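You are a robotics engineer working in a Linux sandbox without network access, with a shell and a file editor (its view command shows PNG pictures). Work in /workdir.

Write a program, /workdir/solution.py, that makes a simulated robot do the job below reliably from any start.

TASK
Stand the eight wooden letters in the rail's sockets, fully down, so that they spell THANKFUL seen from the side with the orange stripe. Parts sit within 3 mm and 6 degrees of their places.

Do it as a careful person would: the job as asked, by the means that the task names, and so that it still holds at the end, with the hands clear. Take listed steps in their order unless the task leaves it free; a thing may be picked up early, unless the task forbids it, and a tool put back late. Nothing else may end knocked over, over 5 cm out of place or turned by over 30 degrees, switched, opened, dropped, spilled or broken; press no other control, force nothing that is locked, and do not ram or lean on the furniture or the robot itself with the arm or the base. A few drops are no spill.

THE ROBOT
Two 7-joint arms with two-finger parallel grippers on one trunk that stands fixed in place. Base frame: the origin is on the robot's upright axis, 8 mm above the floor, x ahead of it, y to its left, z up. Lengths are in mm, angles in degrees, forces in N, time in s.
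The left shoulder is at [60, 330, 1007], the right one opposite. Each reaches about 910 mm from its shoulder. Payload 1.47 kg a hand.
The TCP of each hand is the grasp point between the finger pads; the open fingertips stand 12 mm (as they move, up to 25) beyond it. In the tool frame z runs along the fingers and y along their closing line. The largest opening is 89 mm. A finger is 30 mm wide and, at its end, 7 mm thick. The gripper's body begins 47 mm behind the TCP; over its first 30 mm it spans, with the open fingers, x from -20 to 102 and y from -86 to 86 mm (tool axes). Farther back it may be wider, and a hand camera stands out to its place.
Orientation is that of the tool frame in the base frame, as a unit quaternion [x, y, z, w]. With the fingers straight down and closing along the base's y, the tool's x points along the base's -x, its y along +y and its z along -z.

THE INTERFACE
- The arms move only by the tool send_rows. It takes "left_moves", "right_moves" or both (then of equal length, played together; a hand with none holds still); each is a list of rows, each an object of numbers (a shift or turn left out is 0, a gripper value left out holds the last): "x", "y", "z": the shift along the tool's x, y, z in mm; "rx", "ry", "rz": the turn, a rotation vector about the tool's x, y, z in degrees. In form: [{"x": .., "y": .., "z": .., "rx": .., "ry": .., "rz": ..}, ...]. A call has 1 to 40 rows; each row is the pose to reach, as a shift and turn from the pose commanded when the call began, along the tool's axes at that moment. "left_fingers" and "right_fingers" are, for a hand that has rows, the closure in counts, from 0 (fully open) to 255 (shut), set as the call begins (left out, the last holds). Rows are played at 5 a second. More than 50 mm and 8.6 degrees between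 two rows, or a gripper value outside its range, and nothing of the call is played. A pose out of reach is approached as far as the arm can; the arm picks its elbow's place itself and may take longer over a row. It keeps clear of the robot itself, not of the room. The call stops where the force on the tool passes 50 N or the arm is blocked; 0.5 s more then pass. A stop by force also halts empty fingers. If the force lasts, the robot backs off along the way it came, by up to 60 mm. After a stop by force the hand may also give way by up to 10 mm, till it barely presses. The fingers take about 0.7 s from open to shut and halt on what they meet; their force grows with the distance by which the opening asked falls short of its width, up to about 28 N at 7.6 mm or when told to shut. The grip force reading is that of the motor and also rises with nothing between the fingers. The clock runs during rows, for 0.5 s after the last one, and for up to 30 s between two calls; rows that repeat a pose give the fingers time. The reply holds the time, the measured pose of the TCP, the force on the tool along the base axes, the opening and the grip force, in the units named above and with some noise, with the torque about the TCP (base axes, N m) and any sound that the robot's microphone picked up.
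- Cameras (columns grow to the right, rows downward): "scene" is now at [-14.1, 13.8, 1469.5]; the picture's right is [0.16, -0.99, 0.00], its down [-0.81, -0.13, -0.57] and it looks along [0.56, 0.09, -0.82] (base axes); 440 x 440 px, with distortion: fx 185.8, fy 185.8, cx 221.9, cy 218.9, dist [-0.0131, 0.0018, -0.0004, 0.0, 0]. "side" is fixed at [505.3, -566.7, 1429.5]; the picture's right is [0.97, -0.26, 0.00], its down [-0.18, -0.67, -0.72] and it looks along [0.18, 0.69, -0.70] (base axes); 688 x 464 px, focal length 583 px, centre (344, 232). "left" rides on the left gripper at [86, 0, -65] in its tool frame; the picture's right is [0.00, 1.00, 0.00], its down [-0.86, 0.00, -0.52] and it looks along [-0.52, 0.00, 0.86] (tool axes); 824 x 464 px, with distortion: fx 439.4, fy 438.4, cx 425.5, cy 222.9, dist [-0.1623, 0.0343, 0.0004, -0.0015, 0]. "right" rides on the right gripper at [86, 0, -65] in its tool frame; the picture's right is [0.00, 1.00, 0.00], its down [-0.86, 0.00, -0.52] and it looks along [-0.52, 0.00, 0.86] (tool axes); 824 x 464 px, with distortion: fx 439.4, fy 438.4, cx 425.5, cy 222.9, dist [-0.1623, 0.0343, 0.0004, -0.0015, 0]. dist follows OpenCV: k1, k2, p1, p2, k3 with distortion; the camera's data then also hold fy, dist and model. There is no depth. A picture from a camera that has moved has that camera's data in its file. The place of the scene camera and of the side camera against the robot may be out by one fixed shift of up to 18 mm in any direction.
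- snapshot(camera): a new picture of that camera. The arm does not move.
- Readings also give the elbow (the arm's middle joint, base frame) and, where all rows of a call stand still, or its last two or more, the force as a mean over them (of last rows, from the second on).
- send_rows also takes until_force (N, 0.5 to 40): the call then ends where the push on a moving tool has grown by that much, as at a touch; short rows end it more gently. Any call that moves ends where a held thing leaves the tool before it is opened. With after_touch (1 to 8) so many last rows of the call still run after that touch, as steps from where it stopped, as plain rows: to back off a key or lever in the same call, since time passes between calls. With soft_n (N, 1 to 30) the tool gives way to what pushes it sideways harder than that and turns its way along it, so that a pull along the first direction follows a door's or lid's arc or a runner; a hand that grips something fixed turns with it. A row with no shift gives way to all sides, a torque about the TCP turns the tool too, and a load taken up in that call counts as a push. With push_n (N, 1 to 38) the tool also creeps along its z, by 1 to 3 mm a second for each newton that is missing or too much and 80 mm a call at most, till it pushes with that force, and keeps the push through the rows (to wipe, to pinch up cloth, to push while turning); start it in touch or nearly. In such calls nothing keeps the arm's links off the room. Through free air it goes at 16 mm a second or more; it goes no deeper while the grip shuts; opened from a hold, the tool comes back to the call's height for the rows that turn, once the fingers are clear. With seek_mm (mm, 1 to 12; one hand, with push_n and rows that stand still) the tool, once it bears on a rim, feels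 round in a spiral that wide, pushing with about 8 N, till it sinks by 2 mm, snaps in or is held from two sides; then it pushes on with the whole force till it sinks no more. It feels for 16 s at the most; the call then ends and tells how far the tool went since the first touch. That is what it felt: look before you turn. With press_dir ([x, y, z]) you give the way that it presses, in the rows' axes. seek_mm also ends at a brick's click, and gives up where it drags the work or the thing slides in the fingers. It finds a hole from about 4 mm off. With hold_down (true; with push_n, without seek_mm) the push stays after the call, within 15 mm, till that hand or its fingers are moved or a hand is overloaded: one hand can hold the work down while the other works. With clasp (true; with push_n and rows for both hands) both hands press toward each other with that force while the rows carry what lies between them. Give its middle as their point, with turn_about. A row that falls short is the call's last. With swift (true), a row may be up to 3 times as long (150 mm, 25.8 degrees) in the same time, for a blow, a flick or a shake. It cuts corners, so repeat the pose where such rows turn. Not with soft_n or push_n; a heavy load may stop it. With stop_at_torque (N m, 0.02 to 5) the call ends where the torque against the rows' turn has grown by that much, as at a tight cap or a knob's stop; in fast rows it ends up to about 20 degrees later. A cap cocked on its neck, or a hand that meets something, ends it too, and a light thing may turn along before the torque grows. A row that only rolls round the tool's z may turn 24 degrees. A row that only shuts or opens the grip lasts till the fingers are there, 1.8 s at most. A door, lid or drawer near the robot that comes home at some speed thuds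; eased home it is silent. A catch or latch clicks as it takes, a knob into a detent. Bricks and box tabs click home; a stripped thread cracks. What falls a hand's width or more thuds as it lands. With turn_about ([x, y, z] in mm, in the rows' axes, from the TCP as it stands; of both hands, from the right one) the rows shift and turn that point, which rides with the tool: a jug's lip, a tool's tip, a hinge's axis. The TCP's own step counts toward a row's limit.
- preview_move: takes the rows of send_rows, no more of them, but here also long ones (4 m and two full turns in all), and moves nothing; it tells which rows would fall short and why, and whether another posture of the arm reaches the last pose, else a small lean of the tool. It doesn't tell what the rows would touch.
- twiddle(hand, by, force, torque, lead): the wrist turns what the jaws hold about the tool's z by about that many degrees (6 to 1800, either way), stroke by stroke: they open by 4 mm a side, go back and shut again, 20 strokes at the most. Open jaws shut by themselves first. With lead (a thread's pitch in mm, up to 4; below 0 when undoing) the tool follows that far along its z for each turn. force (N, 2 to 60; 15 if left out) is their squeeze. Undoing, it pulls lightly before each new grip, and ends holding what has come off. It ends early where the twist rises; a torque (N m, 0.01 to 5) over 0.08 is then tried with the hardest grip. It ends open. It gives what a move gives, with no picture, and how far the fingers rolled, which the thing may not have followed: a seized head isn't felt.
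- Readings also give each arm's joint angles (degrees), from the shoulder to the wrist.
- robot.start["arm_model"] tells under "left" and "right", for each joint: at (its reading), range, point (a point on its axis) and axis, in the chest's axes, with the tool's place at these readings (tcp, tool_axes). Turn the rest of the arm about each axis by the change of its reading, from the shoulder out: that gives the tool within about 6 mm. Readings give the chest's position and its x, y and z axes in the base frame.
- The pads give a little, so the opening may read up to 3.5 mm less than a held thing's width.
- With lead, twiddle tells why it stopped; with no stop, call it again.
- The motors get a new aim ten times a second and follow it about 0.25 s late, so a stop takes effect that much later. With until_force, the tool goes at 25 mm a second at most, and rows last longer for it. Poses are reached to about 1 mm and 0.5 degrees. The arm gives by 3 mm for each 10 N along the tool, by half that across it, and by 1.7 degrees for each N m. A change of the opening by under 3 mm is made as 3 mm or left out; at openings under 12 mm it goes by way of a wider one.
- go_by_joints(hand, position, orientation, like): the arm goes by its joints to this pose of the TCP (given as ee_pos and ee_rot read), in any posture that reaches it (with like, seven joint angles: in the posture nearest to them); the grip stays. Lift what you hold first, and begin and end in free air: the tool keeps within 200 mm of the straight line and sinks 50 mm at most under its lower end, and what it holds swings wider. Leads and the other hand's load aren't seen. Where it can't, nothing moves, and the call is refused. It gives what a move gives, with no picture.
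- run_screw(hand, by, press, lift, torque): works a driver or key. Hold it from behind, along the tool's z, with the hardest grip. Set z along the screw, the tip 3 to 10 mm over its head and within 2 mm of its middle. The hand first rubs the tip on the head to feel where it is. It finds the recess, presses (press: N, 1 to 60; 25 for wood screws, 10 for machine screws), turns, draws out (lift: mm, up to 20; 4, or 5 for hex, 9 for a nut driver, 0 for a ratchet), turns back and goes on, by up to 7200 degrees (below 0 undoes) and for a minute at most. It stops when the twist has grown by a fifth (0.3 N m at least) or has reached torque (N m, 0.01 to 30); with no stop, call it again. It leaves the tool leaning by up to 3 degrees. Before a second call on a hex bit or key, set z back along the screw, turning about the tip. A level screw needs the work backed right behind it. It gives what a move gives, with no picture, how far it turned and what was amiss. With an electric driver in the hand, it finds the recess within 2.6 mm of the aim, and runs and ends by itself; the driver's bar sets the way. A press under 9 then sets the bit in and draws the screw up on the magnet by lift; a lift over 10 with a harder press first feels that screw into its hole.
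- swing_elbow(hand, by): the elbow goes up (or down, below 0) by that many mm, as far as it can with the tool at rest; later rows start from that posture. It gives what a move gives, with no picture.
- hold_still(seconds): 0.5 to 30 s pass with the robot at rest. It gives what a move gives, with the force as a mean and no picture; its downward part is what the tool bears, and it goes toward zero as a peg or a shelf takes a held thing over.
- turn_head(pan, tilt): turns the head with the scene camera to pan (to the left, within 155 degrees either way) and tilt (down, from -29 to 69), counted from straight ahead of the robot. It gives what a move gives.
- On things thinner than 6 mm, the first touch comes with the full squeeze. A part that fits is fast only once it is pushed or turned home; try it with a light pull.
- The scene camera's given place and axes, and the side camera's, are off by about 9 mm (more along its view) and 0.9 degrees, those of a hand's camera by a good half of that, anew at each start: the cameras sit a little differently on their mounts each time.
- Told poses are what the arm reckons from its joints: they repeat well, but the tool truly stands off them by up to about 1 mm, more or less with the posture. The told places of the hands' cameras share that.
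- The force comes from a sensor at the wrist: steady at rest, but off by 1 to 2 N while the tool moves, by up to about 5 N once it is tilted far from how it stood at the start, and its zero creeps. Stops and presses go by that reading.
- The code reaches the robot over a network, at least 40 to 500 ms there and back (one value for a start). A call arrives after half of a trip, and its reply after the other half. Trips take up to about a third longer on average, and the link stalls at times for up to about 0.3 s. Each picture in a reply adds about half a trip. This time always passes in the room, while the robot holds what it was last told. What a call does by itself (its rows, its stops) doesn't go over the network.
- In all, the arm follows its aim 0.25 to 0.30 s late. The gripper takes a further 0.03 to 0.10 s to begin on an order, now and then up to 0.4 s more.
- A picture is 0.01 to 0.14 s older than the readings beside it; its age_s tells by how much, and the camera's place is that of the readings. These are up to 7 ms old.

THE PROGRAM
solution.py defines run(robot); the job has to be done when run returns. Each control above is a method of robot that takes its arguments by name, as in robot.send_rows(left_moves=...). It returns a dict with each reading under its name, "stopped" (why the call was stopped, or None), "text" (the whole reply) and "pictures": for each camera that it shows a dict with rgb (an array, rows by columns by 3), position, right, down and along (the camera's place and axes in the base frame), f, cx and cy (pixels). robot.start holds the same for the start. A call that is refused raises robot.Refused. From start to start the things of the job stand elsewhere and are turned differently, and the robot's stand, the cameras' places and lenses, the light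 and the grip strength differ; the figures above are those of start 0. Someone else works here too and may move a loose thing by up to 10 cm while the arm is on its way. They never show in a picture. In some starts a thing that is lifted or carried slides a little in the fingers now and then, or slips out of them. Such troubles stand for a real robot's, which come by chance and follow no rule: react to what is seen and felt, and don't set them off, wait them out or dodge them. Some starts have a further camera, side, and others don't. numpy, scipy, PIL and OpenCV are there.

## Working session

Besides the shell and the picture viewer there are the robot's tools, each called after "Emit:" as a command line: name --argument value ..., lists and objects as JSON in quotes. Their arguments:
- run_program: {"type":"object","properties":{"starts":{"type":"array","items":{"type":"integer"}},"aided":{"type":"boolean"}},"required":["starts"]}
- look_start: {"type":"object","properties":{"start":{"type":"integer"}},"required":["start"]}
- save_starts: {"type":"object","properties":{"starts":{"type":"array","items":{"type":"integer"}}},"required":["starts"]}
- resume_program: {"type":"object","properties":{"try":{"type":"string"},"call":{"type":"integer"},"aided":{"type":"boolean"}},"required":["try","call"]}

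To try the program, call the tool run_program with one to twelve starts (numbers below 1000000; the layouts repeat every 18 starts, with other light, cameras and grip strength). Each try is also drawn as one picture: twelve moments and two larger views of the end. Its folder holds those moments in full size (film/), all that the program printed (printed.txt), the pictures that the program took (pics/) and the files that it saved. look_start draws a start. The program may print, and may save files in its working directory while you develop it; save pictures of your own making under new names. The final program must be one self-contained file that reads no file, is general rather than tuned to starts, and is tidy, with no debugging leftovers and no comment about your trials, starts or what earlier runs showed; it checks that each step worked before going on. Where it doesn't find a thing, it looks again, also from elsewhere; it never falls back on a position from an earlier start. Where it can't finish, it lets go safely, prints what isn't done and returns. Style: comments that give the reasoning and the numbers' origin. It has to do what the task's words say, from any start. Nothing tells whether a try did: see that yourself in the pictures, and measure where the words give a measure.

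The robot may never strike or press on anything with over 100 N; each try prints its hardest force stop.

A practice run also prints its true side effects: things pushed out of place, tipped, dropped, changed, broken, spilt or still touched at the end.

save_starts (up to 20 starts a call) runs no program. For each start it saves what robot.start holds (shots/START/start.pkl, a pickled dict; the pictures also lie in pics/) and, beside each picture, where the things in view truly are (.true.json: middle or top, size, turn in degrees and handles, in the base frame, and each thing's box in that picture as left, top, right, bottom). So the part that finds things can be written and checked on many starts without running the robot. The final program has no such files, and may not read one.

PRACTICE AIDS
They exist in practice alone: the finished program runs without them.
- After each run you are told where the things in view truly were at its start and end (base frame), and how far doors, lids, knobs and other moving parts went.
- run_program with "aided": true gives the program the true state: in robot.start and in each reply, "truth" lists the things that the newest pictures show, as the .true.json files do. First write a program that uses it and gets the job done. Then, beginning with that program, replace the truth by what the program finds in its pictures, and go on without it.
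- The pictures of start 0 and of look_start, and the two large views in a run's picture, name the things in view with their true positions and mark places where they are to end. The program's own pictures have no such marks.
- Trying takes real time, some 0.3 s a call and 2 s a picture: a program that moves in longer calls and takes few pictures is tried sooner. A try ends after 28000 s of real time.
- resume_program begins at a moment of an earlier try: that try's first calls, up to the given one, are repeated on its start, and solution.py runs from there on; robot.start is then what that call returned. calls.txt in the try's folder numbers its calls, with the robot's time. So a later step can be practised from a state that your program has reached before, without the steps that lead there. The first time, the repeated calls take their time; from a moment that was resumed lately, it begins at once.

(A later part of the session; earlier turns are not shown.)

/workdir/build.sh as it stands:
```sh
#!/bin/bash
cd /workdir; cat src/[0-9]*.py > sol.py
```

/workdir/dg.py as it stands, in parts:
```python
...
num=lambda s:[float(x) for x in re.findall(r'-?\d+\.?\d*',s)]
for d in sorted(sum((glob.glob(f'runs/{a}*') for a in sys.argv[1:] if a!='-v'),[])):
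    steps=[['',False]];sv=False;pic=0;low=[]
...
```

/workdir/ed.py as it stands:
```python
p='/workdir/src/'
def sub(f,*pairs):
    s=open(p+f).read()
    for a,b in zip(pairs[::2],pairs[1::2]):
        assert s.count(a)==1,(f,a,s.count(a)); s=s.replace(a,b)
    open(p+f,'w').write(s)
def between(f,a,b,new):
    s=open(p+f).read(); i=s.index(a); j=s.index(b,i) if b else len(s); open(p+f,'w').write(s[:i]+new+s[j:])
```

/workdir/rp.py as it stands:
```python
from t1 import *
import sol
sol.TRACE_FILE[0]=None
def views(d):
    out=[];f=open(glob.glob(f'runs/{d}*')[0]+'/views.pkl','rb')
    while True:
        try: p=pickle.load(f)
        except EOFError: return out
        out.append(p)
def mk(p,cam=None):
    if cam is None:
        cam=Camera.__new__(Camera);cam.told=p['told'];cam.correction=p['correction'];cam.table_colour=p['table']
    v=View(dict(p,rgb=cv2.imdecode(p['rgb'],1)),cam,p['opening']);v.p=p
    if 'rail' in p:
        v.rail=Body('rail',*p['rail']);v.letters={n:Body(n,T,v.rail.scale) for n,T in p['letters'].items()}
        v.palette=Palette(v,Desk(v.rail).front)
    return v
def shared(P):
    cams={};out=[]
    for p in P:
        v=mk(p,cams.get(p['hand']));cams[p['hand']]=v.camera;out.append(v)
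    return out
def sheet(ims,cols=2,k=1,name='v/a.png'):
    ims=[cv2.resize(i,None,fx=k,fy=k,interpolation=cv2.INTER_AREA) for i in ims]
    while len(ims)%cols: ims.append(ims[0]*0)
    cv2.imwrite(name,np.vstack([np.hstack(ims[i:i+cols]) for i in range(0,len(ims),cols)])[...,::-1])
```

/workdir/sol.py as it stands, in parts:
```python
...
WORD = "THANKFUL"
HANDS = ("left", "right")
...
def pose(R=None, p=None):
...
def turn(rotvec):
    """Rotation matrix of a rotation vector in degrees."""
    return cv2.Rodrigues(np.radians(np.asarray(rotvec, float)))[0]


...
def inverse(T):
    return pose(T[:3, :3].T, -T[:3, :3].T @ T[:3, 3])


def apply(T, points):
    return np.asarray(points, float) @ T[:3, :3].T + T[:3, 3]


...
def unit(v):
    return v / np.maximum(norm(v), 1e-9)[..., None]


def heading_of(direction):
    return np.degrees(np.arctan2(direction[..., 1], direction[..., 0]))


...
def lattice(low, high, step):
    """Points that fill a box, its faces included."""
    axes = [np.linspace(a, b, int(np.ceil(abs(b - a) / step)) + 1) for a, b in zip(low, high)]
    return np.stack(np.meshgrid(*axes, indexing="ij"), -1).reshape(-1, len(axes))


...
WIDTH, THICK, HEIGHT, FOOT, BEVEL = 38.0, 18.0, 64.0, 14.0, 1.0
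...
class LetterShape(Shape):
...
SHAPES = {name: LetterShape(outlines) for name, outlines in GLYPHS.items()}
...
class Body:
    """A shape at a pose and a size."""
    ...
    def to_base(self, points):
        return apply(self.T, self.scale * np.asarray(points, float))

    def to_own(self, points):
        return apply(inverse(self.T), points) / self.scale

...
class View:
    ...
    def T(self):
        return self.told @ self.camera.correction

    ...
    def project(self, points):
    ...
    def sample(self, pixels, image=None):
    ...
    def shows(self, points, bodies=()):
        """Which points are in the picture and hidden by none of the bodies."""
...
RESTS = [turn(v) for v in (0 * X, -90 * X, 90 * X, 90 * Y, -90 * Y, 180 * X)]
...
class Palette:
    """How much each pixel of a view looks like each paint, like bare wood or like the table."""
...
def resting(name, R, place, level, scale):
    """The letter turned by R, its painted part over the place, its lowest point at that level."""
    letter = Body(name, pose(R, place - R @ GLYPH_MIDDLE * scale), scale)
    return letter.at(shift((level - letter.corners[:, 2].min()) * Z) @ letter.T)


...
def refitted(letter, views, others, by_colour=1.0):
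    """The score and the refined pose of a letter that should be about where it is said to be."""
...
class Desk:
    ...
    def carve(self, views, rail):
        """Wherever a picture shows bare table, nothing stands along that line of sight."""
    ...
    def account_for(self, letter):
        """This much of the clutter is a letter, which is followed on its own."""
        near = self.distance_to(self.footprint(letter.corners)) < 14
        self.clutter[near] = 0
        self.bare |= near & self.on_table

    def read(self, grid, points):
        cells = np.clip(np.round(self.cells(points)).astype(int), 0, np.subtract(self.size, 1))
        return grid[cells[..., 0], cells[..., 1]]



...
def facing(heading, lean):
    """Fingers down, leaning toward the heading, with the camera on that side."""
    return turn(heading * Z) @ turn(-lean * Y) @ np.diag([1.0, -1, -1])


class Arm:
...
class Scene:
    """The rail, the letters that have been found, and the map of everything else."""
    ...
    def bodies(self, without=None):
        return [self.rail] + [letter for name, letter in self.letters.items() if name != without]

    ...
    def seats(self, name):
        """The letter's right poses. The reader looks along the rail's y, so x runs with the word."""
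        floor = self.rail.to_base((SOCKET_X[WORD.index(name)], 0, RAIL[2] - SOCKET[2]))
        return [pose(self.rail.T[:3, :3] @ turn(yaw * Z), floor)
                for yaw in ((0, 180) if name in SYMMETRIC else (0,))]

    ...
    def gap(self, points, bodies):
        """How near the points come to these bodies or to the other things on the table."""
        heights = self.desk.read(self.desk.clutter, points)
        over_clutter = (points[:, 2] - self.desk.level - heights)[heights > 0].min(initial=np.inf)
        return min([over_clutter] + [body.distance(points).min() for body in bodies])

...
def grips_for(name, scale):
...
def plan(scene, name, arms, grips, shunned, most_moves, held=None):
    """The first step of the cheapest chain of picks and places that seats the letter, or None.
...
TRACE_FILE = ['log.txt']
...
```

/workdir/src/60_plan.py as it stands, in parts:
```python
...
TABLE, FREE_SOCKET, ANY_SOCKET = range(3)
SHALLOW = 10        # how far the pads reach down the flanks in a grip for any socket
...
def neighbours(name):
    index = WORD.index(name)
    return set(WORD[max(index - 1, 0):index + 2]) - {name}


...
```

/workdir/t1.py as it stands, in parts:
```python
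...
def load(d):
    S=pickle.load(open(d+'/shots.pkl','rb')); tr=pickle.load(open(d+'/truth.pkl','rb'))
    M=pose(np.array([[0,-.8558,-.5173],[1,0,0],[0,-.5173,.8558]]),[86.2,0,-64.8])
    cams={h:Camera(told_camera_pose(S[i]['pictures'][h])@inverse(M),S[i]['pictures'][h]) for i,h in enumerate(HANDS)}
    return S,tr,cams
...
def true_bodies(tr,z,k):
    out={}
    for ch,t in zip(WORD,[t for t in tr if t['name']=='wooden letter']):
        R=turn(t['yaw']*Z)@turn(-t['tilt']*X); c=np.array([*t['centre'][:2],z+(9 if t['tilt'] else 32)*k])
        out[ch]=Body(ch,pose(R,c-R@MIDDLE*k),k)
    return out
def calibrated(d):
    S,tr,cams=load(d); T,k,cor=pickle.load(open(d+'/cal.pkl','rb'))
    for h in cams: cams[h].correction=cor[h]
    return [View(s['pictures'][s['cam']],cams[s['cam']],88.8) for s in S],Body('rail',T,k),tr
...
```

Emit:
run_program --starts '[102,103,104,105,106,107]'

```text
start 102: the program ran to its end; ended at 902 s after 408 calls; force stops 0; side effects: none; picture: runs/015_start102/film.png
truly, at the start (base frame, mm): letter rail middle [776.0, 147.0, 743.0], turned -77.0 degrees; wooden letter middle [655.0, -53.0, 760.0], turned 36.0 degrees; wooden letter middle [603.0, 204.0, 738.0], turned -75.0 degrees; wooden letter middle [734.0, -123.0, 760.0], turned 108.0 degrees; wooden letter middle [686.0, 416.0, 760.0], turned 140.0 degrees; wooden letter middle [710.0, 29.0, 760.0], turned -112.0 degrees; wooden letter middle [684.0, -155.0, 760.0], turned 42.0 degrees; wooden letter middle [622.0, 284.0, 760.0], turned -69.0 degrees; wooden letter middle [710.0, 102.0, 738.0], turned -73.0 degrees; small wooden pumpkin middle [733.0, -234.0, 744.0], turned -111.0 degrees; thread spool middle [768.0, 421.0, 753.0], turned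 14.0 degrees
truly, at the end (base frame, mm): letter rail middle [781.0, 145.0, 743.0], turned -76.0 degrees; wooden letter middle [743.0, 297.0, 773.0], turned 104.0 degrees; wooden letter middle [754.0, 253.0, 773.0], turned -77.0 degrees; wooden letter middle [765.0, 210.0, 773.0], turned 104.0 degrees; wooden letter middle [775.0, 166.0, 773.0], turned -77.0 degrees; wooden letter middle [786.0, 123.0, 773.0], turned -76.0 degrees; wooden letter middle [797.0, 80.0, 773.0], turned -77.0 degrees; wooden letter middle [808.0, 37.0, 773.0], turned -76.0 degrees; wooden letter middle [819.0, -7.0, 773.0], turned -76.0 degrees; thread spool middle [768.0, 421.0, 753.0], turned 14.0 degrees
Looking again: the A isn't where it should be.
Done: THANKFUL stands in the rail.

start 103: the program ran to its end; ended at 560 s after 327 calls; force stops 0; side effects: none; picture: runs/015_start103/film.png
truly, at the start (base frame, mm): letter rail middle [674.0, -129.0, 756.0], turned -101.0 degrees; wooden letter middle [558.0, -366.0, 775.0], turned -175.0 degrees; wooden letter middle [565.0, -33.0, 750.0], turned -87.0 degrees; wooden letter middle [572.0, -447.0, 775.0], turned 172.0 degrees; wooden letter middle [611.0, -126.0, 775.0], turned 80.0 degrees; wooden letter middle [590.0, 121.0, 775.0], turned -131.0 degrees; wooden letter middle [475.0, -350.0, 775.0], turned -127.0 degrees; wooden letter middle [493.0, -224.0, 775.0], turned 92.0 degrees; wooden letter middle [572.0, -180.0, 750.0], turned -102.0 degrees; small wooden pumpkin middle [494.0, -504.0, 756.0], turned -136.0 degrees; large wooden pumpkin middle [591.0, -532.0, 761.0], turned -46.0 degrees; thread spool middle [701.0, -434.0, 764.0], turned -11.0 degrees; thread spool middle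 [751.0, -436.0, 764.0], turned -11.0 degrees; leaflet middle [829.0, -190.0, 881.0], turned -101.0 degrees; thread spool middle [797.0, 79.0, 764.0], turned -11.0 degrees; thread spool middle [799.0, -453.0, 764.0], turned -11.0 degrees
truly, at the end (base frame, mm): letter rail middle [675.0, -129.0, 756.0], turned -101.0 degrees; wooden letter middle [709.0, 45.0, 790.0], turned -101.0 degrees; wooden letter middle [700.0, -4.0, 790.0], turned -101.0 degrees; wooden letter middle [690.0, -54.0, 790.0], turned -100.0 degrees; wooden letter middle [680.0, -104.0, 790.0], turned -102.0 degrees; wooden letter middle [671.0, -154.0, 790.0], turned -101.0 degrees; wooden letter middle [660.0, -204.0, 790.0], turned -100.0 degrees; wooden letter middle [651.0, -254.0, 790.0], turned 79.0 degrees; wooden letter middle [642.0, -304.0, 790.0], turned -101.0 degrees; small wooden pumpkin middle [494.0, -504.0, 756.0], turned -136.0 degrees; large wooden pumpkin middle [591.0, -532.0, 761.0], turned -46.0 degrees; concrete plinth middle [545.0, -666.0, 821.0], turned -101.0 degrees; thread spool middle [701.0, -434.0, 764.0], turned -11.0 degrees; rinse jar middle [619.0, 714.0, 809.0], turned -11.0 degrees; wooden leaf middle [706.0, 586.0, 768.0], turned 19.0 degrees; thread spool middle [751.0, -436.0, 764.0], turned -11.0 degrees
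Done: THANKFUL stands in the rail.

start 104: the program ran to its end; ended at 573 s after 320 calls; force stops 0; side effects: none; picture: runs/015_start104/film.png
truly, at the start (base frame, mm): letter rail middle [647.0, -300.0, 741.0], turned -104.0 degrees; wooden letter middle [506.0, -464.0, 759.0], turned -133.0 degrees; wooden letter middle [595.0, -167.0, 736.0], turned -92.0 degrees; wooden letter middle [531.0, -243.0, 759.0], turned -43.0 degrees; wooden letter middle [516.0, -162.0, 759.0], turned -110.0 degrees; wooden letter middle [669.0, -48.0, 759.0], turned 2.0 degrees; wooden letter middle [539.0, -389.0, 759.0], turned 28.0 degrees; wooden letter middle [569.0, -63.0, 759.0], turned -13.0 degrees; wooden letter middle [531.0, -325.0, 736.0], turned -100.0 degrees; small wooden pumpkin middle [465.0, -624.0, 743.0], turned -139.0 degrees; thread spool middle [799.0, -59.0, 750.0], turned -14.0 degrees; large wooden pumpkin middle [559.0, -658.0, 751.0], turned -49.0 degrees; thread spool middle [674.0, -566.0, 750.0], turned -14.0 degrees
truly, at the end (base frame, mm): letter rail middle [644.0, -302.0, 741.0], turned -105.0 degrees; wooden letter middle [686.0, -140.0, 773.0], turned -105.0 degrees; wooden letter middle [675.0, -187.0, 773.0], turned 75.0 degrees; wooden letter middle [663.0, -233.0, 773.0], turned 75.0 degrees; wooden letter middle [650.0, -279.0, 773.0], turned -104.0 degrees; wooden letter middle [639.0, -325.0, 773.0], turned -105.0 degrees; wooden letter middle [626.0, -371.0, 773.0], turned -105.0 degrees; wooden letter middle [614.0, -417.0, 773.0], turned -104.0 degrees; wooden letter middle [602.0, -463.0, 773.0], turned -104.0 degrees; small wooden pumpkin middle [465.0, -624.0, 743.0], turned -139.0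 degrees; rinse jar middle [656.0, 584.0, 795.0], turned -14.0 degrees; hammer middle [484.0, 668.0, 761.0], turned -76.0 degrees; large wooden pumpkin middle [559.0, -658.0, 751.0], turned -49.0 degrees; thread spool middle [674.0, -566.0, 750.0], turned -14.0 degrees; wooden leaf middle [736.0, 452.0, 754.0], turned 16.0 degrees; pumpkin sign middle [241.0, 726.0, 764.0], turned 26.0 degrees
truly, parts that move: nail box lid turns from 0 (shut) to 100 (open) degrees: 73 at the start, 73 to 73 on the way, 73 at the end
Done: THANKFUL stands in the rail.

start 105: the program ran to its end; ended at 663 s after 373 calls; force stops 0; side effects: none; picture: runs/015_start105/film.png
truly, at the start (base frame, mm): letter rail middle [729.0, -116.0, 745.0], turned -90.0 degrees; wooden letter middle [741.0, -405.0, 763.0], turned 163.0 degrees; wooden letter middle [635.0, 7.0, 740.0], turned -71.0 degrees; wooden letter middle [608.0, -227.0, 763.0], turned 162.0 degrees; wooden letter middle [641.0, 106.0, 763.0], turned 89.0 degrees; wooden letter middle [587.0, -60.0, 763.0], turned 99.0 degrees; wooden letter middle [643.0, -62.0, 763.0], turned 99.0 degrees; wooden letter middle [736.0, 166.0, 763.0], turned 157.0 degrees; wooden letter middle [638.0, -134.0, 740.0], turned -75.0 degrees
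truly, at the end (base frame, mm): letter rail middle [730.0, -119.0, 745.0], turned -90.0 degrees; wooden letter middle [729.0, 49.0, 778.0], turned 90.0 degrees; wooden letter middle [730.0, 1.0, 778.0], turned -89.0 degrees; wooden letter middle [730.0, -47.0, 778.0], turned -90.0 degrees; wooden letter middle [730.0, -95.0, 778.0], turned -90.0 degrees; wooden letter middle [730.0, -143.0, 778.0], turned -90.0 degrees; wooden letter middle [730.0, -191.0, 778.0], turned -90.0 degrees; wooden letter middle [730.0, -239.0, 778.0], turned 90.0 degrees; wooden letter middle [730.0, -286.0, 778.0], turned -90.0 degrees; small wooden pumpkin middle [629.0, -472.0, 747.0], turned -126.0 degrees; rinse jar middle [545.0, 749.0, 799.0], turned -1.0 degrees; wooden leaf middle [652.0, 638.0, 758.0], turned 29.0 degrees; large wooden pumpkin middle [729.0, -483.0, 754.0], turned -36.0 degrees; concrete plinth middle [707.0, -623.0, 810.0], turned -91.0 degrees; wooden leaf middle [717.0, 622.0, 758.0], turned 109.0 degrees
Done: THANKFUL stands in the rail.

start 106: the program ran to its end; ended at 879 s after 477 calls; force stops 0; side effects: none; picture: runs/015_start106/film.png
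truly, at the start (base frame, mm): letter rail middle [652.0, -278.0, 752.0], turned -105.0 degrees; wooden letter middle [450.0, -354.0, 770.0], turned 5.0 degrees; wooden letter middle [563.0, -187.0, 747.0], turned -110.0 degrees; wooden letter middle [507.0, -376.0, 770.0], turned 17.0 degrees; wooden letter middle [600.0, 25.0, 770.0], turned 4.0 degrees; wooden letter middle [504.0, -124.0, 770.0], turned -114.0 degrees; wooden letter middle [524.0, -532.0, 770.0], turned -14.0 degrees; wooden letter middle [638.0, -26.0, 770.0], turned 79.0 degrees; wooden letter middle [527.0, -270.0, 747.0], turned -101.0 degrees; small wooden pumpkin middle [455.0, -585.0, 754.0], turned -139.0 degrees; large wooden pumpkin middle [550.0, -618.0, 760.0], turned -49.0 degrees; thread spool middle [665.0, -526.0, 761.0], turned -14.0 degrees; thread spool middle [787.0, -19.0, 761.0], turned -14.0 degrees; concrete plinth middle [498.0, -749.0, 817.0], turned -104.0 degrees; thread spool middle [715.0, -530.0, 761.0], turned -14.0 degrees; thread spool middle [838.0, -23.0, 761.0], turned -14.0 degrees
truly, at the end (base frame, mm): letter rail middle [653.0, -280.0, 752.0], turned -104.0 degrees; wooden letter middle [693.0, -122.0, 783.0], turned 76.0 degrees; wooden letter middle [681.0, -168.0, 783.0], turned 75.0 degrees; wooden letter middle [671.0, -212.0, 783.0], turned 76.0 degrees; wooden letter middle [660.0, -257.0, 783.0], turned -104.0 degrees; wooden letter middle [648.0, -302.0, 783.0], turned -104.0 degrees; wooden letter middle [637.0, -348.0, 783.0], turned -104.0 degrees; wooden letter middle [626.0, -392.0, 783.0], turned 76.0 degrees; wooden letter middle [614.0, -437.0, 783.0], turned -105.0 degrees; small wooden pumpkin middle [455.0, -585.0, 754.0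], turned -139.0 degrees; large wooden pumpkin middle [550.0, -618.0, 760.0], turned -49.0 degrees; rinse jar middle [643.0, 624.0, 806.0], turned -14.0 degrees; thread spool middle [665.0, -526.0, 761.0], turned -14.0 degrees; hammer middle [470.0, 707.0, 772.0], turned -75.0 degrees; wooden leaf middle [723.0, 492.0, 765.0], turned 16.0 degrees; thread spool middle [715.0, -530.0, 761.0], turned -14.0 degrees
Looking again: the right arm was stopped on its way.
Looking again: the right arm was stopped on its way.
Done: THANKFUL stands in the rail.

start 107: the program ran to its end; ended at 546 s after 319 calls; force stops 0; side effects: none; picture: runs/015_start107/film.png
truly, at the start (base frame, mm): letter rail middle [662.0, -121.0, 740.0], turned -103.0 degrees; wooden letter middle [532.0, -279.0, 757.0], turned 13.0 degrees; wooden letter middle [587.0, 1.0, 735.0], turned -100.0 degrees; wooden letter middle [542.0, -213.0, 757.0], turned -106.0 degrees; wooden letter middle [577.0, 59.0, 757.0], turned 80.0 degrees; wooden letter middle [683.0, 92.0, 757.0], turned 174.0 degrees; wooden letter middle [521.0, -6.0, 757.0], turned 65.0 degrees; wooden letter middle [569.0, -80.0, 757.0], turned 32.0 degrees; wooden letter middle [565.0, -143.0, 735.0], turned -106.0 degrees; small wooden pumpkin middle [504.0, -470.0, 743.0], turned -135.0 degrees; thread spool middle [709.0, -398.0, 752.0], turned -10.0 degrees; large wooden pumpkin middle [601.0, -497.0, 750.0], turned -45.0 degrees; thread spool middle [760.0, -398.0, 752.0], turned -10.0 degrees; thread spool middle [798.0, 117.0, 752.0], turned -10.0 degrees; leaflet middle [835.0, -152.0, 866.0], turned -100.0 degrees; thread spool middle [808.0, -415.0, 752.0], turned -10.0 degrees
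truly, at the end (base frame, mm): letter rail middle [663.0, -121.0, 740.0], turned -103.0 degrees; wooden letter middle [699.0, 28.0, 770.0], turned 77.0 degrees; wooden letter middle [688.0, -14.0, 770.0], turned -103.0 degrees; wooden letter middle [678.0, -57.0, 770.0], turned -103.0 degrees; wooden letter middle [668.0, -100.0, 770.0], turned -103.0 degrees; wooden letter middle [659.0, -142.0, 770.0], turned -103.0 degrees; wooden letter middle [648.0, -185.0, 770.0], turned -103.0 degrees; wooden letter middle [639.0, -227.0, 770.0], turned 77.0 degrees; wooden letter middle [628.0, -270.0, 770.0], turned -103.0 degrees; small wooden pumpkin middle [504.0, -470.0, 743.0], turned -135.0 degrees; large wooden pumpkin middle [601.0, -497.0, 750.0], turned -45.0 degrees; concrete plinth middle [558.0, -632.0, 816.0], turned -100.0 degrees; thread spool middle [709.0, -398.0, 752.0], turned -10.0 degrees; leaf topper middle [457.0, -743.0, 731.0], turned -70.0 degrees; wooden leaf middle [700.0, 622.0, 754.0], turned 20.0 degrees; leaflet middle [747.0, -664.0, 866.0], turned -100.0 degrees
Done: THANKFUL stands in the rail.
```

```bash
cd /workdir; ls runs/015_start106; python dg.py 015 | cut -c1-250
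```

```text
calls.txt
film
film.png
log.txt
pics
printed.txt
solution.py
views.pkl
== 015_start102 15 steps 69 pictures
  #31 A l T10a* ~0.80/0.5 h0.75,0.75(0.2,0.3,-0.5;-0) r0.82/0.1 p-0.2 r0.74/0.4 ~0.44/0.7 !MISHAP the A isn't where it should be
  #48 H l T10a* ~0.85/0.7 h0.75,0.74(0.7,0.3,-0.2;-0) r0.78/0.4 p12.4 p0.6 r0.66/4.4 ~0.80/0.9
  #57 L r W36f* ~0.73/0.4 h0.54,0.55(-1.3,-0.3,0.7;0) r0.89/0.1 p10.4 p-1.5 r0.81/0.8 ~0.74/0.3
== 015_start103 12 steps 53 pictures
== 015_start104 12 steps 52 pictures
  #12 T r T0a* ~0.79/0.8 h0.32,0.60(-0.4,-0.0,8.6;1) r0.86/0.3 p12.2 p-0.8 r0.75/3.1 ~0.77/0.3
  #21 K r T18a* ~0.76/0.7 h0.46,0.69(-3.0,-0.0,5.7;0) r0.80/0.3 p-1.3 r0.89/2.5 ~0.74/3.0
  #24 U r W0a* ~0.87/1.1 h0.76,0.76(-0.2,0.1,0.4;1) r0.87/2.0 p11.6 p3.1 P1.6 r0.55/2.6 ~0.75/1.1
  #33 H r T0a* ~0.87/1.1 h0.34,0.65(-6.0,-0.2,14.1;3) r0.84/0.4 p13.0 p-0.4 r0.84/0.4 ~0.86/0.9
  #39 L r W54t ~0.79/0.9 h0.48,0.48(-0.8,-0.0,-0.0;-0) d0.3 ~0.60/0.5
  #42 L r T0a* ~0.68/0.6 h0.76,0.76(-0.7,0.0,-0.6;0) r0.86/0.3 p13.2 p-0.1 r0.75/2.7 ~0.65/0.8
== 015_start105 14 steps 59 pictures
  #13 K r T10a* ~0.87/0.8 h0.81,0.81(0.1,0.0,-0.3;-0) r0.85/1.2 p13.4 p0.1 r0.84/0.4 ~0.80/1.3
  #34 H l W18f* ~0.77/0.7 h0.74,0.75(-1.1,0.3,0.2;0) r0.87/1.2 p10.4 p-2.0 r0.85/1.2 ~0.79/1.0
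  #40 T r W25a* ~0.76/1.8 h0.84,0.84(-0.5,0.1,0.5;0) r0.80/1.5 p11.4 p-1.6 P-0.8 r0.44/2.6 ~0.84/4.1
  #49 L r T0a* ~0.75/0.8 h0.84,0.80(0.5,0.2,-1.2;-1) r0.77/1.9 p12.0 p-0.0 r0.78/0.6 ~0.69/0.8
== 015_start106 17 steps 79 pictures
  #10 A r T0a* ~0.87/0.7 h0.77,0.47(-0.5,0.2,-0.3;-0) r0.87/0.6 p12.4 p-0.0 r0.91/1.0 ~0.77/0.7
  #19 N r T0a* ~0.87/1.6 !MISHAP the right arm was stopped on its way
  #31 F r T0a* ~0.82/0.6 !MISHAP the right arm was stopped on its way
  #38 rail again 0.83 0.83 [ 652.81 -277.42 737.95] -104.48 U81 N80 H78 F82 L71 T69 K66 A57
  #51 H r T0a* ~0.89/0.5 h0.80,0.58(0.2,-0.1,-0.4;0) r0.77/0.4 p7.1 p6.8 r0.76/0.8 ~0.79/2.4
  #57 L r W54t ~0.68/0.6 h0.20,0.56(1.6,-0.2,4.0;-2) d-1.1 ~0.64/0.9
  #60 L r T0a* ~0.78/1.0 h0.78,0.78(-0.3,0.1,-0.8;-0) r0.82/4.0 p-0.0 r0.86/0.6 ~0.62/0.4
  #63 F r T120t ~0.86/1.5 h0.75,0.75(0.1,-0.1,0.4;-0) d5.6 ~0.84/0.9
== 015_start107 12 steps 53 pictures
  #34 H r T18a* ~0.84/2.7 h0.72,0.72(-1.1,-0.4,0.3;0) r0.82/0.7 p-0.7 r0.82/0.8 ~0.77/0.7
  #43 L r T0a* ~0.84/0.5 h0.82,0.82(-0.5,-0.4,0.3;0) r0.82/1.9 p15.3 p-0.3 r0.84/0.2 ~0.58/0.8
  #53 rail again 0.86 0.86 [ 663.49 -121.29 727.14] -103.38 H81 N77 K75 U74 T74 A72 F70 L53
```

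View /workdir/runs/015_start106/film.png

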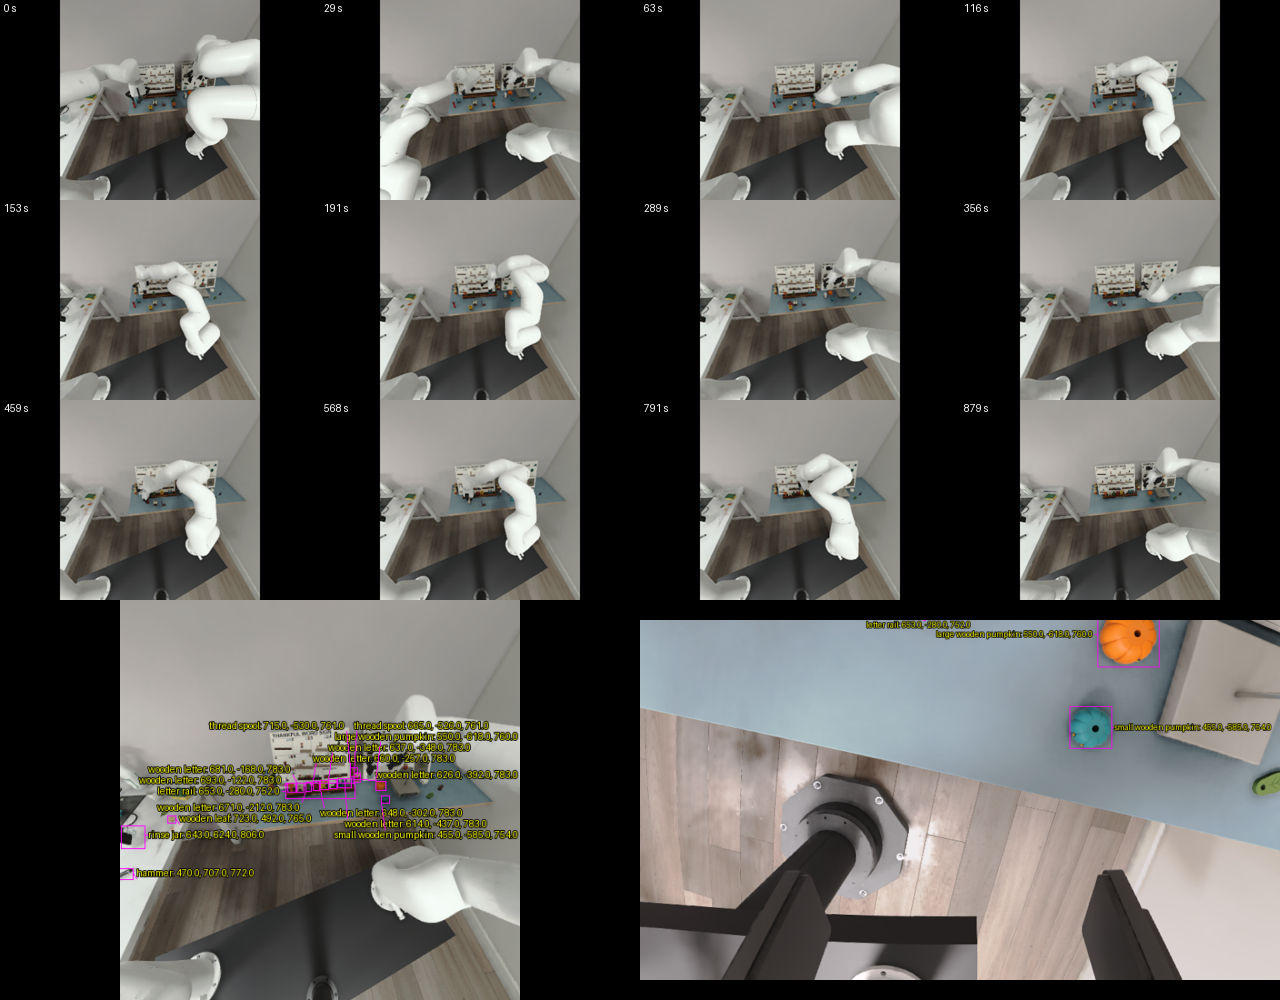

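```bash
cd /workdir && cat > fin.py <<'E'
# close-up of the end state of each try
from rp import *
ims=[]
for d in sorted(sum((glob.glob(f'runs/{a}*') for a in sys.argv[1:]),[])):
    V=[mk(p) for p in views(d[5:])[-8:]]
    def worth(v):
        pts=v.rail.to_base(lattice((-205,0,0),(205,0,90),30));return v.shows(pts).mean()+0.3*(1-unit(v.eye-v.rail.centre)[2])
    v=max(V,key=worth);r=v.rail;s=np.sign(r.to_own(v.eye)[1])
    g=lattice((-215,0,-25),(215,0,95),0.7);n=len(np.unique(g[:,0]))
    im=np.uint8(v.sample(v.project(r.to_base(g.reshape(n,-1,3)*(-s,1,1))))).transpose(1,0,2)[::-1].copy()
    cv2.putText(im,d[9:],(3,14),0,.5,(255,0,255),2);ims.append(im)
sheet(ims)
E
python fin.py 015; grep -B3 -A1 "left the tool" runs/015_start106/log.txt | cut -c1-120; grep -E "admit (N|F)" runs/015_start106/log.txt
```

```text
    r 201.90 [600.1  25.8 844.6] 31.60 [-0.3, 0.3, 0.0] [33 41  0 77  0 60 28] 
    r 205.10 [599.6  25.1 803.3] 31.20 [-0.1, 0.4, 0.5] [33 44  0 79  0 55 28] 
    r 206.60 [599.6  25.  803.5] 17.60 [-0.1, 0.1, 0.6] [33 44  0 79  0 55 28] 
    r 210.10 [ 621.7 -169.8  841. ] 0.00 [-0.5, 0.1, -0.1] [ 32  31 -19  98  12  53  91] stopped in row 14 (right hand):
MISHAP the right arm was stopped on its way
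--
    r 326.80 [ 524.1 -531.3  845.1] 31.60 [-0.4, 0.1, -0.3] [  1  17 -26 118  10  46 -17] 
    r 329.90 [ 524.3 -531.4  803.7] 31.60 [-0.4, -0.2, -0.1] [  0  22 -24 119  13  40 -19] 
    r 331.70 [ 524.3 -531.3  803.8] 17.60 [-0.6, 0.0, 0.1] [  0  22 -24 119  14  40 -19] 
    r 334.00 [ 557.7 -437.4  846.6] 0.00 [-0.2, 0.1, -0.4] [ 17  18 -30 117  12  46  31] stopped in row 8 (right hand): 
MISHAP the right arm was stopped on its way
  admit F 0.82 [ 523.84 -530.8   769.59] [  0.02  -0.   -14.01]
  admit N 0.73 [600.77  24.29 768.46] [-0.   -0.01  4.66]
  admit F 0.84 [ 523.97 -530.99  769.85] [  0.03  -0.   -13.72]
  admit N 0.79 [ 573.45 -138.59  747.64] [ 76.3  -56.97 -56.95]
  admit N 0.80 [ 573.13 -138.45  746.93] [ 76.31 -56.96 -56.92]
  admit F 0.82 [ 593.55 -513.61  755.84] [ 28.19  86.75 -28.19]
  admit N 0.76 [ 659.31 -257.73  783.69] [  -0.      0.01 -104.31]
  admit F 0.76 [ 636.78 -347.72  783.24] [   0.02    0.02 -104.03]
```

View /workdir/v/a.png

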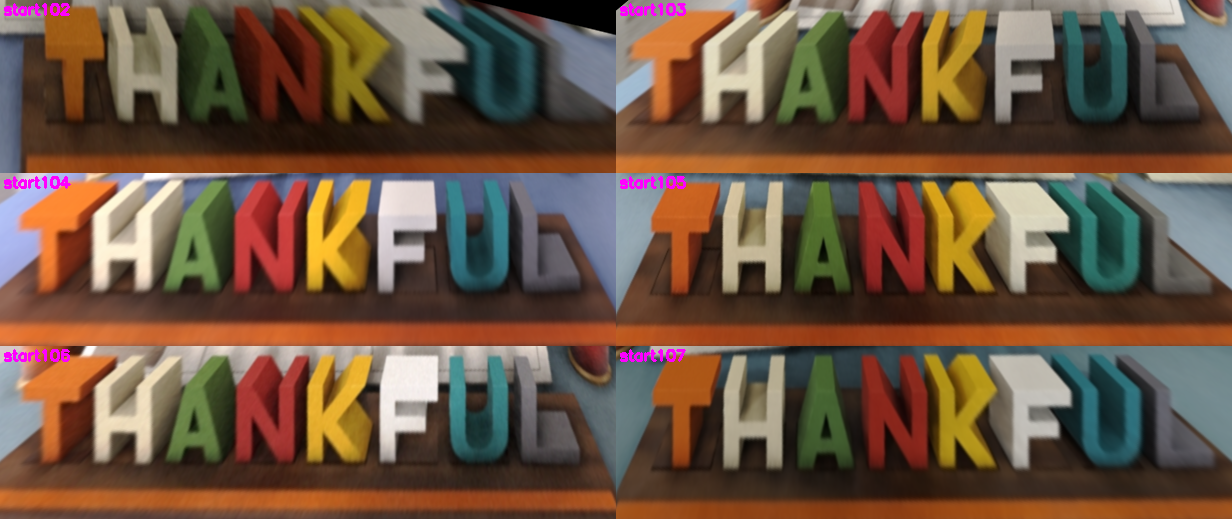

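```bash
cd /workdir && for s in 102 103 104 105 106 107; do echo -n "$s: "; for n in T H A N K F U L; do grep -m1 "admit $n" runs/015_start$s/log.txt | python -c "
import sys,re;l=sys.stdin.read();n=re.findall(r'-?\d+\.\d*',l);print(l.split()[1],round(float(n[1])),round(float(n[2])),end='; ')"; done; echo; done
cat > t10.py <<'E'
# planner completeness for a dropped letter, the others seated
from t1 import *
import sol,collections
sol.TRACE_FILE[0]=''
class Fake: pass
dirs={int(d[14:])%18:d for d in glob.glob('runs/005_*')}
res=collections.defaultdict(list)
for s in map(int,sys.argv[1:]):
    V,rail,tr=calibrated(dirs[s]);B=true_bodies(tr,rail.T[2,3],rail.scale);k=rail.scale
    r=Fake();r.start=pickle.load(open(f'shots/{s}/start.pkl','rb'));arms=[Arm(r,h) for h in HANDS]
    sc=Scene(rail);d=sc.desk
    for v in V: v.palette=Palette(v,sc.desk.front)
    sc.desk.carve(V,rail)
    for b in B.values(): sc.desk.account_for(b)
    G={n:grips_for(n,rail.scale) for n in WORD};rng=np.random.default_rng(s)
    box=lattice(LetterShape.low,LetterShape.high,4)
    for kind in ('front','front','touch','touch','lean','lean','behind','on','on'):
        for it in range(20000):
            n=WORD[rng.integers(8)];sc.letters={m:Body(m,sc.seats(m)[0],k) for m in WORD if m!=n and (kind!='on' or rng.random()<.5)}
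            R=turn(rng.uniform(0,360)*Z)@RESTS[rng.choice([1,2,1,2,1,2,3,4,0])]
            y={'front':rng.uniform(-140,-60),'touch':rng.uniform(-70,-35),'lean':rng.uniform(-60,-30),'behind':rng.uniform(40,80),'on':rng.uniform(-18,18)}[kind]
            if kind=='lean': R=turn(rng.uniform(22,55)*d.T[:3,0])@R
            b=resting(n,R,apply(d.T,(rng.uniform(-190,190),y,0)),d.level+(kind=='on')*(28*k+.2),k)
            p=b.to_base(box);g=sc.gap(p,sc.bodies())
            if g>0 and d.read(d.on_table,p).all() and (g<2 or kind not in('touch','lean')): break
        else: continue
        sc.letters[n]=b
        p=plan(sc,n,arms,G[n],collections.Counter(),5);res[kind].append(bool(p))
        if not p: print(s,kind,n,apply(inverse(d.T),b.centre).round(),'up',b.T[2,:3].round(1),'along',(d.T[:3,0]@b.T[:3,:3]).round(1))
print({k:(sum(v),len(v)) for k,v in res.items()})
E
export OMP_NUM_THREADS=1; python t10.py 0 1 2 3 4 5 > v/a.txt 2>&1 & python t10.py 6 7 8 9 10 11 > v/b.txt 2>&1; wait; cut -c1-260 v/a.txt v/b.txt
```

```text
102: T 655 -54; H 603 204; A 734 -124; N 686 416; K 711 28; F 684 -156; U 621 283; L 710 101; 
103: T 559 -366; H 565 -34; A 572 -448; N 612 -126; K 591 121; F 475 -351; U 493 -225; L 572 -180; 
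104: T 507 -465; H 597 -167; A 532 -243; N 517 -162; K 670 -47; F 541 -390; U 570 -62; L 531 -325; 
105: T 739 -405; H 635 7; A 607 -228; N 641 106; K 587 -60; F 642 -62; U 736 165; L 637 -134; 
106: T 451 -354; H 563 -187; A 507 -376; N 601 24; K 505 -125; F 524 -531; U 638 -27; L 527 -270; 
107: T 533 -279; H 588 0; A 543 -213; N 578 57; K 684 91; F 522 -7; U 569 -80; L 566 -143; 
0 lean A [ 81. -43.  21.] up [-0.9 -0.4  0. ] along [-0. -0. -1.]
1 touch K [161. -45.   8.] up [0. 1. 0.] along [ 0.1 -0.   1. ]
1 touch A [ 36. -37.  18.] up [1. 0. 0.] along [-0.   0.1  1. ]
1 lean H [164. -42.  21.] up [-0.7  0.7  0.1] along [-0.1 -0.  -1. ]
4 lean N [-147.  -40.   22.] up [-0.8  0.6 -0.1] along [ 0.1 -0.  -1. ]
4 behind T [-97.  47.  18.] up [-1.  0.  0.] along [ 0.  -0.4 -0.9]
4 on T [-36.  16.  44.] up [-1.  0.  0.] along [ 0.  1. -0.]
5 touch A [-71. -58.   9.] up [ 0. -1.  0.] along [ 0.3 -0.   1. ]
5 behind F [-101.   48.   20.] up [-1.  0.  0.] along [-0.  -0.1  1. ]
{'front': (12, 12), 'touch': (9, 12), 'lean': (9, 12), 'behind': (4, 6), 'on': (11, 12)}
6 on T [44.  4. 39.] up [0. 1. 0.] along [ 0.  0. -1.]
7 touch U [-151.  -58.    9.] up [ 0. -1.  0.] along [ 0.3  0.  -0.9]
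7 behind N [27. 53.  9.] up [0. 1. 0.] along [-0.1 -0.   1. ]
8 behind K [45. 44. 20.] up [-1.  0.  0.] along [-0.  -0.1 -1. ]
9 touch K [-50. -37.  18.] up [-1.  0.  0.] along [-0.  0.  1.]
9 behind U [189.  45.  18.] up [-1.  0.  0.] along [-0.   0.3 -0.9]
9 on L [-47.  10.  36.] up [0. 1. 0.] along [ 0.3  0.  -1. ]
10 touch L [ 13. -51.   9.] up [0. 1. 0.] along [-0.2  0.  -1. ]
10 behind N [-3. 51.  9.] up [0. 1. 0.] along [-0.1  0.   1. ]
11 lean N [-117.  -53.   18.] up [ 0.4  0.9 -0.1] along [0.2 0.  1. ]
11 behind L [162.  69.   9.] up [ 0. -1.  0.] along [ 0. -0.  1.]
{'front': (12, 12), 'touch': (9, 12), 'lean': (11, 12), 'behind': (1, 6), 'on': (10, 12)}
```

```bash
cd /workdir && python - <<'E'
from ed import *
between('60_plan.py','def grip_table','        x, y, z = apply(inverse(tips)','''def leaning_along(axis, lean, offset, height, camera=1):
    """Fingertips that lean along a letter's axis, end at this offset along it and this height,
    and have the camera above (1) or below (-1) them."""
    return pose(facing(heading_of(axis), lean) @ np.diag([camera, camera, 1]), offset * axis + height * Z)


def grip_table(scale):
    """Each grip as the fingertips' pose in the letter's frame, its cost and its use.
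    Costs express risk; one more pick and place costs 1. A pad reaches 16 mm to either side."""
    top, face = HEIGHT * scale, THICK / 2 * scale
    for lean in (0, 10, 18, 25, 31, 36, 45, 54, 70, 90, 105, 120, 135):
        sin, cos = np.sin(np.radians(lean)), np.cos(np.radians(lean))
        if lean <= 36:
            # The more the hand leans, the more the camera looks at the letter's head alone.
            blind = (max(lean - 15, 0) / 25) ** 2
            # By the faces is the firmest hold, and its pads pass before and behind the neighbours.
            yield leaning_along(X, lean, 13 * sin, top - 22), blind, ANY_SOCKET
            # Only by the flanks can the hand lean forward to reach a far socket.
            yield leaning_along(Y, lean, 10 * sin, top - 18), 0.1 + blind / 3, FREE_SOCKET
            yield leaning_along(Y, lean, 16 * cos - 7, FOOT * scale + 2 + 16 * sin), 0.2 + blind / 3, FREE_SOCKET
            yield leaning_along(Y, lean, 4, top - SHALLOW + 13 * sin / cos), 1.1 + blind / 3, ANY_SOCKET
        if 0 < lean <= 25:
            yield leaning_along(X, lean, 13 * sin, top - 22, -1), 0.0, TABLE
            yield leaning_along(Y, lean, 10 * sin, top - 18, -1), 0.1, TABLE
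        if lean >= 36:
            # For letters that lie: the pad's leading corner stays 3 to 5 mm off the table.
            for camera, height in itertools.product((1, -1), (top - 14, 15)):
                yield leaning_along(X, lean, 2 * face - 4 - 16 * abs(cos), height, camera), 0.1, TABLE
                yield leaning_along(Y, lean, face - 3 - 16 * abs(cos), height, camera), 0.15, TABLE
    # By head and sole, for a letter that lies alongside something.
    for slant, up in itertools.product(range(-75, 91, 15), (Z, -Z)):
        along = turn(slant * Z) @ Y
        depth = max(face - 3 - 16 * abs(np.tan(np.radians(slant))), -6) * (abs(slant) < 50)
        yield pose(np.c_[np.cross(up, along), up, along], top / 2 * Z + depth * along), 0.5, TABLE


def grips_for(name, scale):
    grips, outline = [], scale * SHAPES[name].points
    for (tips, cost, use), yaw in itertools.product(grip_table(scale), (0, 180)):
        tips = pose(turn(yaw * Z)) @ tips
''')
E
./build.sh;export OMP_NUM_THREADS=1; python t10.py 0 1 2 3 4 5 > v/a.txt 2>&1 & python t10.py 6 7 8 9 10 11 > v/b.txt 2>&1; wait; cut -c1-260 v/a.txt v/b.txt
```

```text
4 behind T [-97.  47.  18.] up [-1.  0.  0.] along [ 0.  -0.4 -0.9]
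5 behind F [-101.   48.   20.] up [-1.  0.  0.] along [-0.  -0.1  1. ]
{'front': (12, 12), 'touch': (12, 12), 'lean': (12, 12), 'behind': (4, 6), 'on': (12, 12)}
6 on T [44.  4. 39.] up [0. 1. 0.] along [ 0.  0. -1.]
7 behind N [27. 53.  9.] up [0. 1. 0.] along [-0.1 -0.   1. ]
8 behind K [45. 44. 20.] up [-1.  0.  0.] along [-0.  -0.1 -1. ]
9 behind U [189.  45.  18.] up [-1.  0.  0.] along [-0.   0.3 -0.9]
10 behind N [-3. 51.  9.] up [0. 1. 0.] along [-0.1  0.   1. ]
11 behind L [162.  69.   9.] up [ 0. -1.  0.] along [ 0. -0.  1.]
{'front': (12, 12), 'touch': (12, 12), 'lean': (12, 12), 'behind': (1, 6), 'on': (11, 12)}
```

```bash
cd /workdir && cat > t11.py <<'E'
# scores of letters at their seats: absent (first survey) and present (last survey)
from rp import *
sol.TRACE_FILE[0]=''
for d in sorted(sum((glob.glob(f'runs/{a}*') for a in sys.argv[1:]),[])):
    P=views(d[5:]);cor={p['hand']:p['correction'] for p in P[10:]}
    for p in P: p['correction']=cor[p['hand']]
    out=[]
    for part,i in ((P[2:10],10),(P[-8:],-1)):
        V=shared(part);rail=Body('rail',*P[i]['rail']);sc=Scene(rail);S=[Body(n,sc.seats(n)[0],rail.scale) for n in WORD]
        for bc in (1,.3):
            out.append(' '.join('%2.0f'%(100*refitted(b,V,[rail]+[o for o in S if o is not b and i<0],bc)[0]) for b in S))
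    print(d[14:],' | '.join(out))
E
python t11.py 015
```

```text
102  7  1  0  2  3  5  0  2 | 14  8  5  8 10 13  7 13 | 69 77 66 76 76 78 80 62 | 71 80 68 79 79 80 83 75
103  8  2  0  3  2  4  0  1 | 17  9  6  9  8 12  4 11 | 79 85 78 84 77 76 77 66 | 82 88 80 87 80 78 79 77
104  3  1  0  1  1  0  0  1 | 15  5  4  5  6  7  4  7 | 65 78 72 78 77 77 78 74 | 65 81 72 81 79 80 80 77
105  6  0  0  2  3  1  0  1 | 16  7  5  7 12  8  4  8 | 69 71 71 74 72 68 79 71 | 72 73 73 76 74 70 82 78
106  4  1  0  1  1  4  0  2 | 13  5  5  6  8 14  6 13 | 71 79 69 76 77 76 82 79 | 73 81 71 79 80 79 85 82
107  5  0  0  1  1  0  0  1 | 13  5  5  7  7  6  5 10 | 73 82 72 77 75 70 74 53 | 76 84 75 79 77 72 77 69
```

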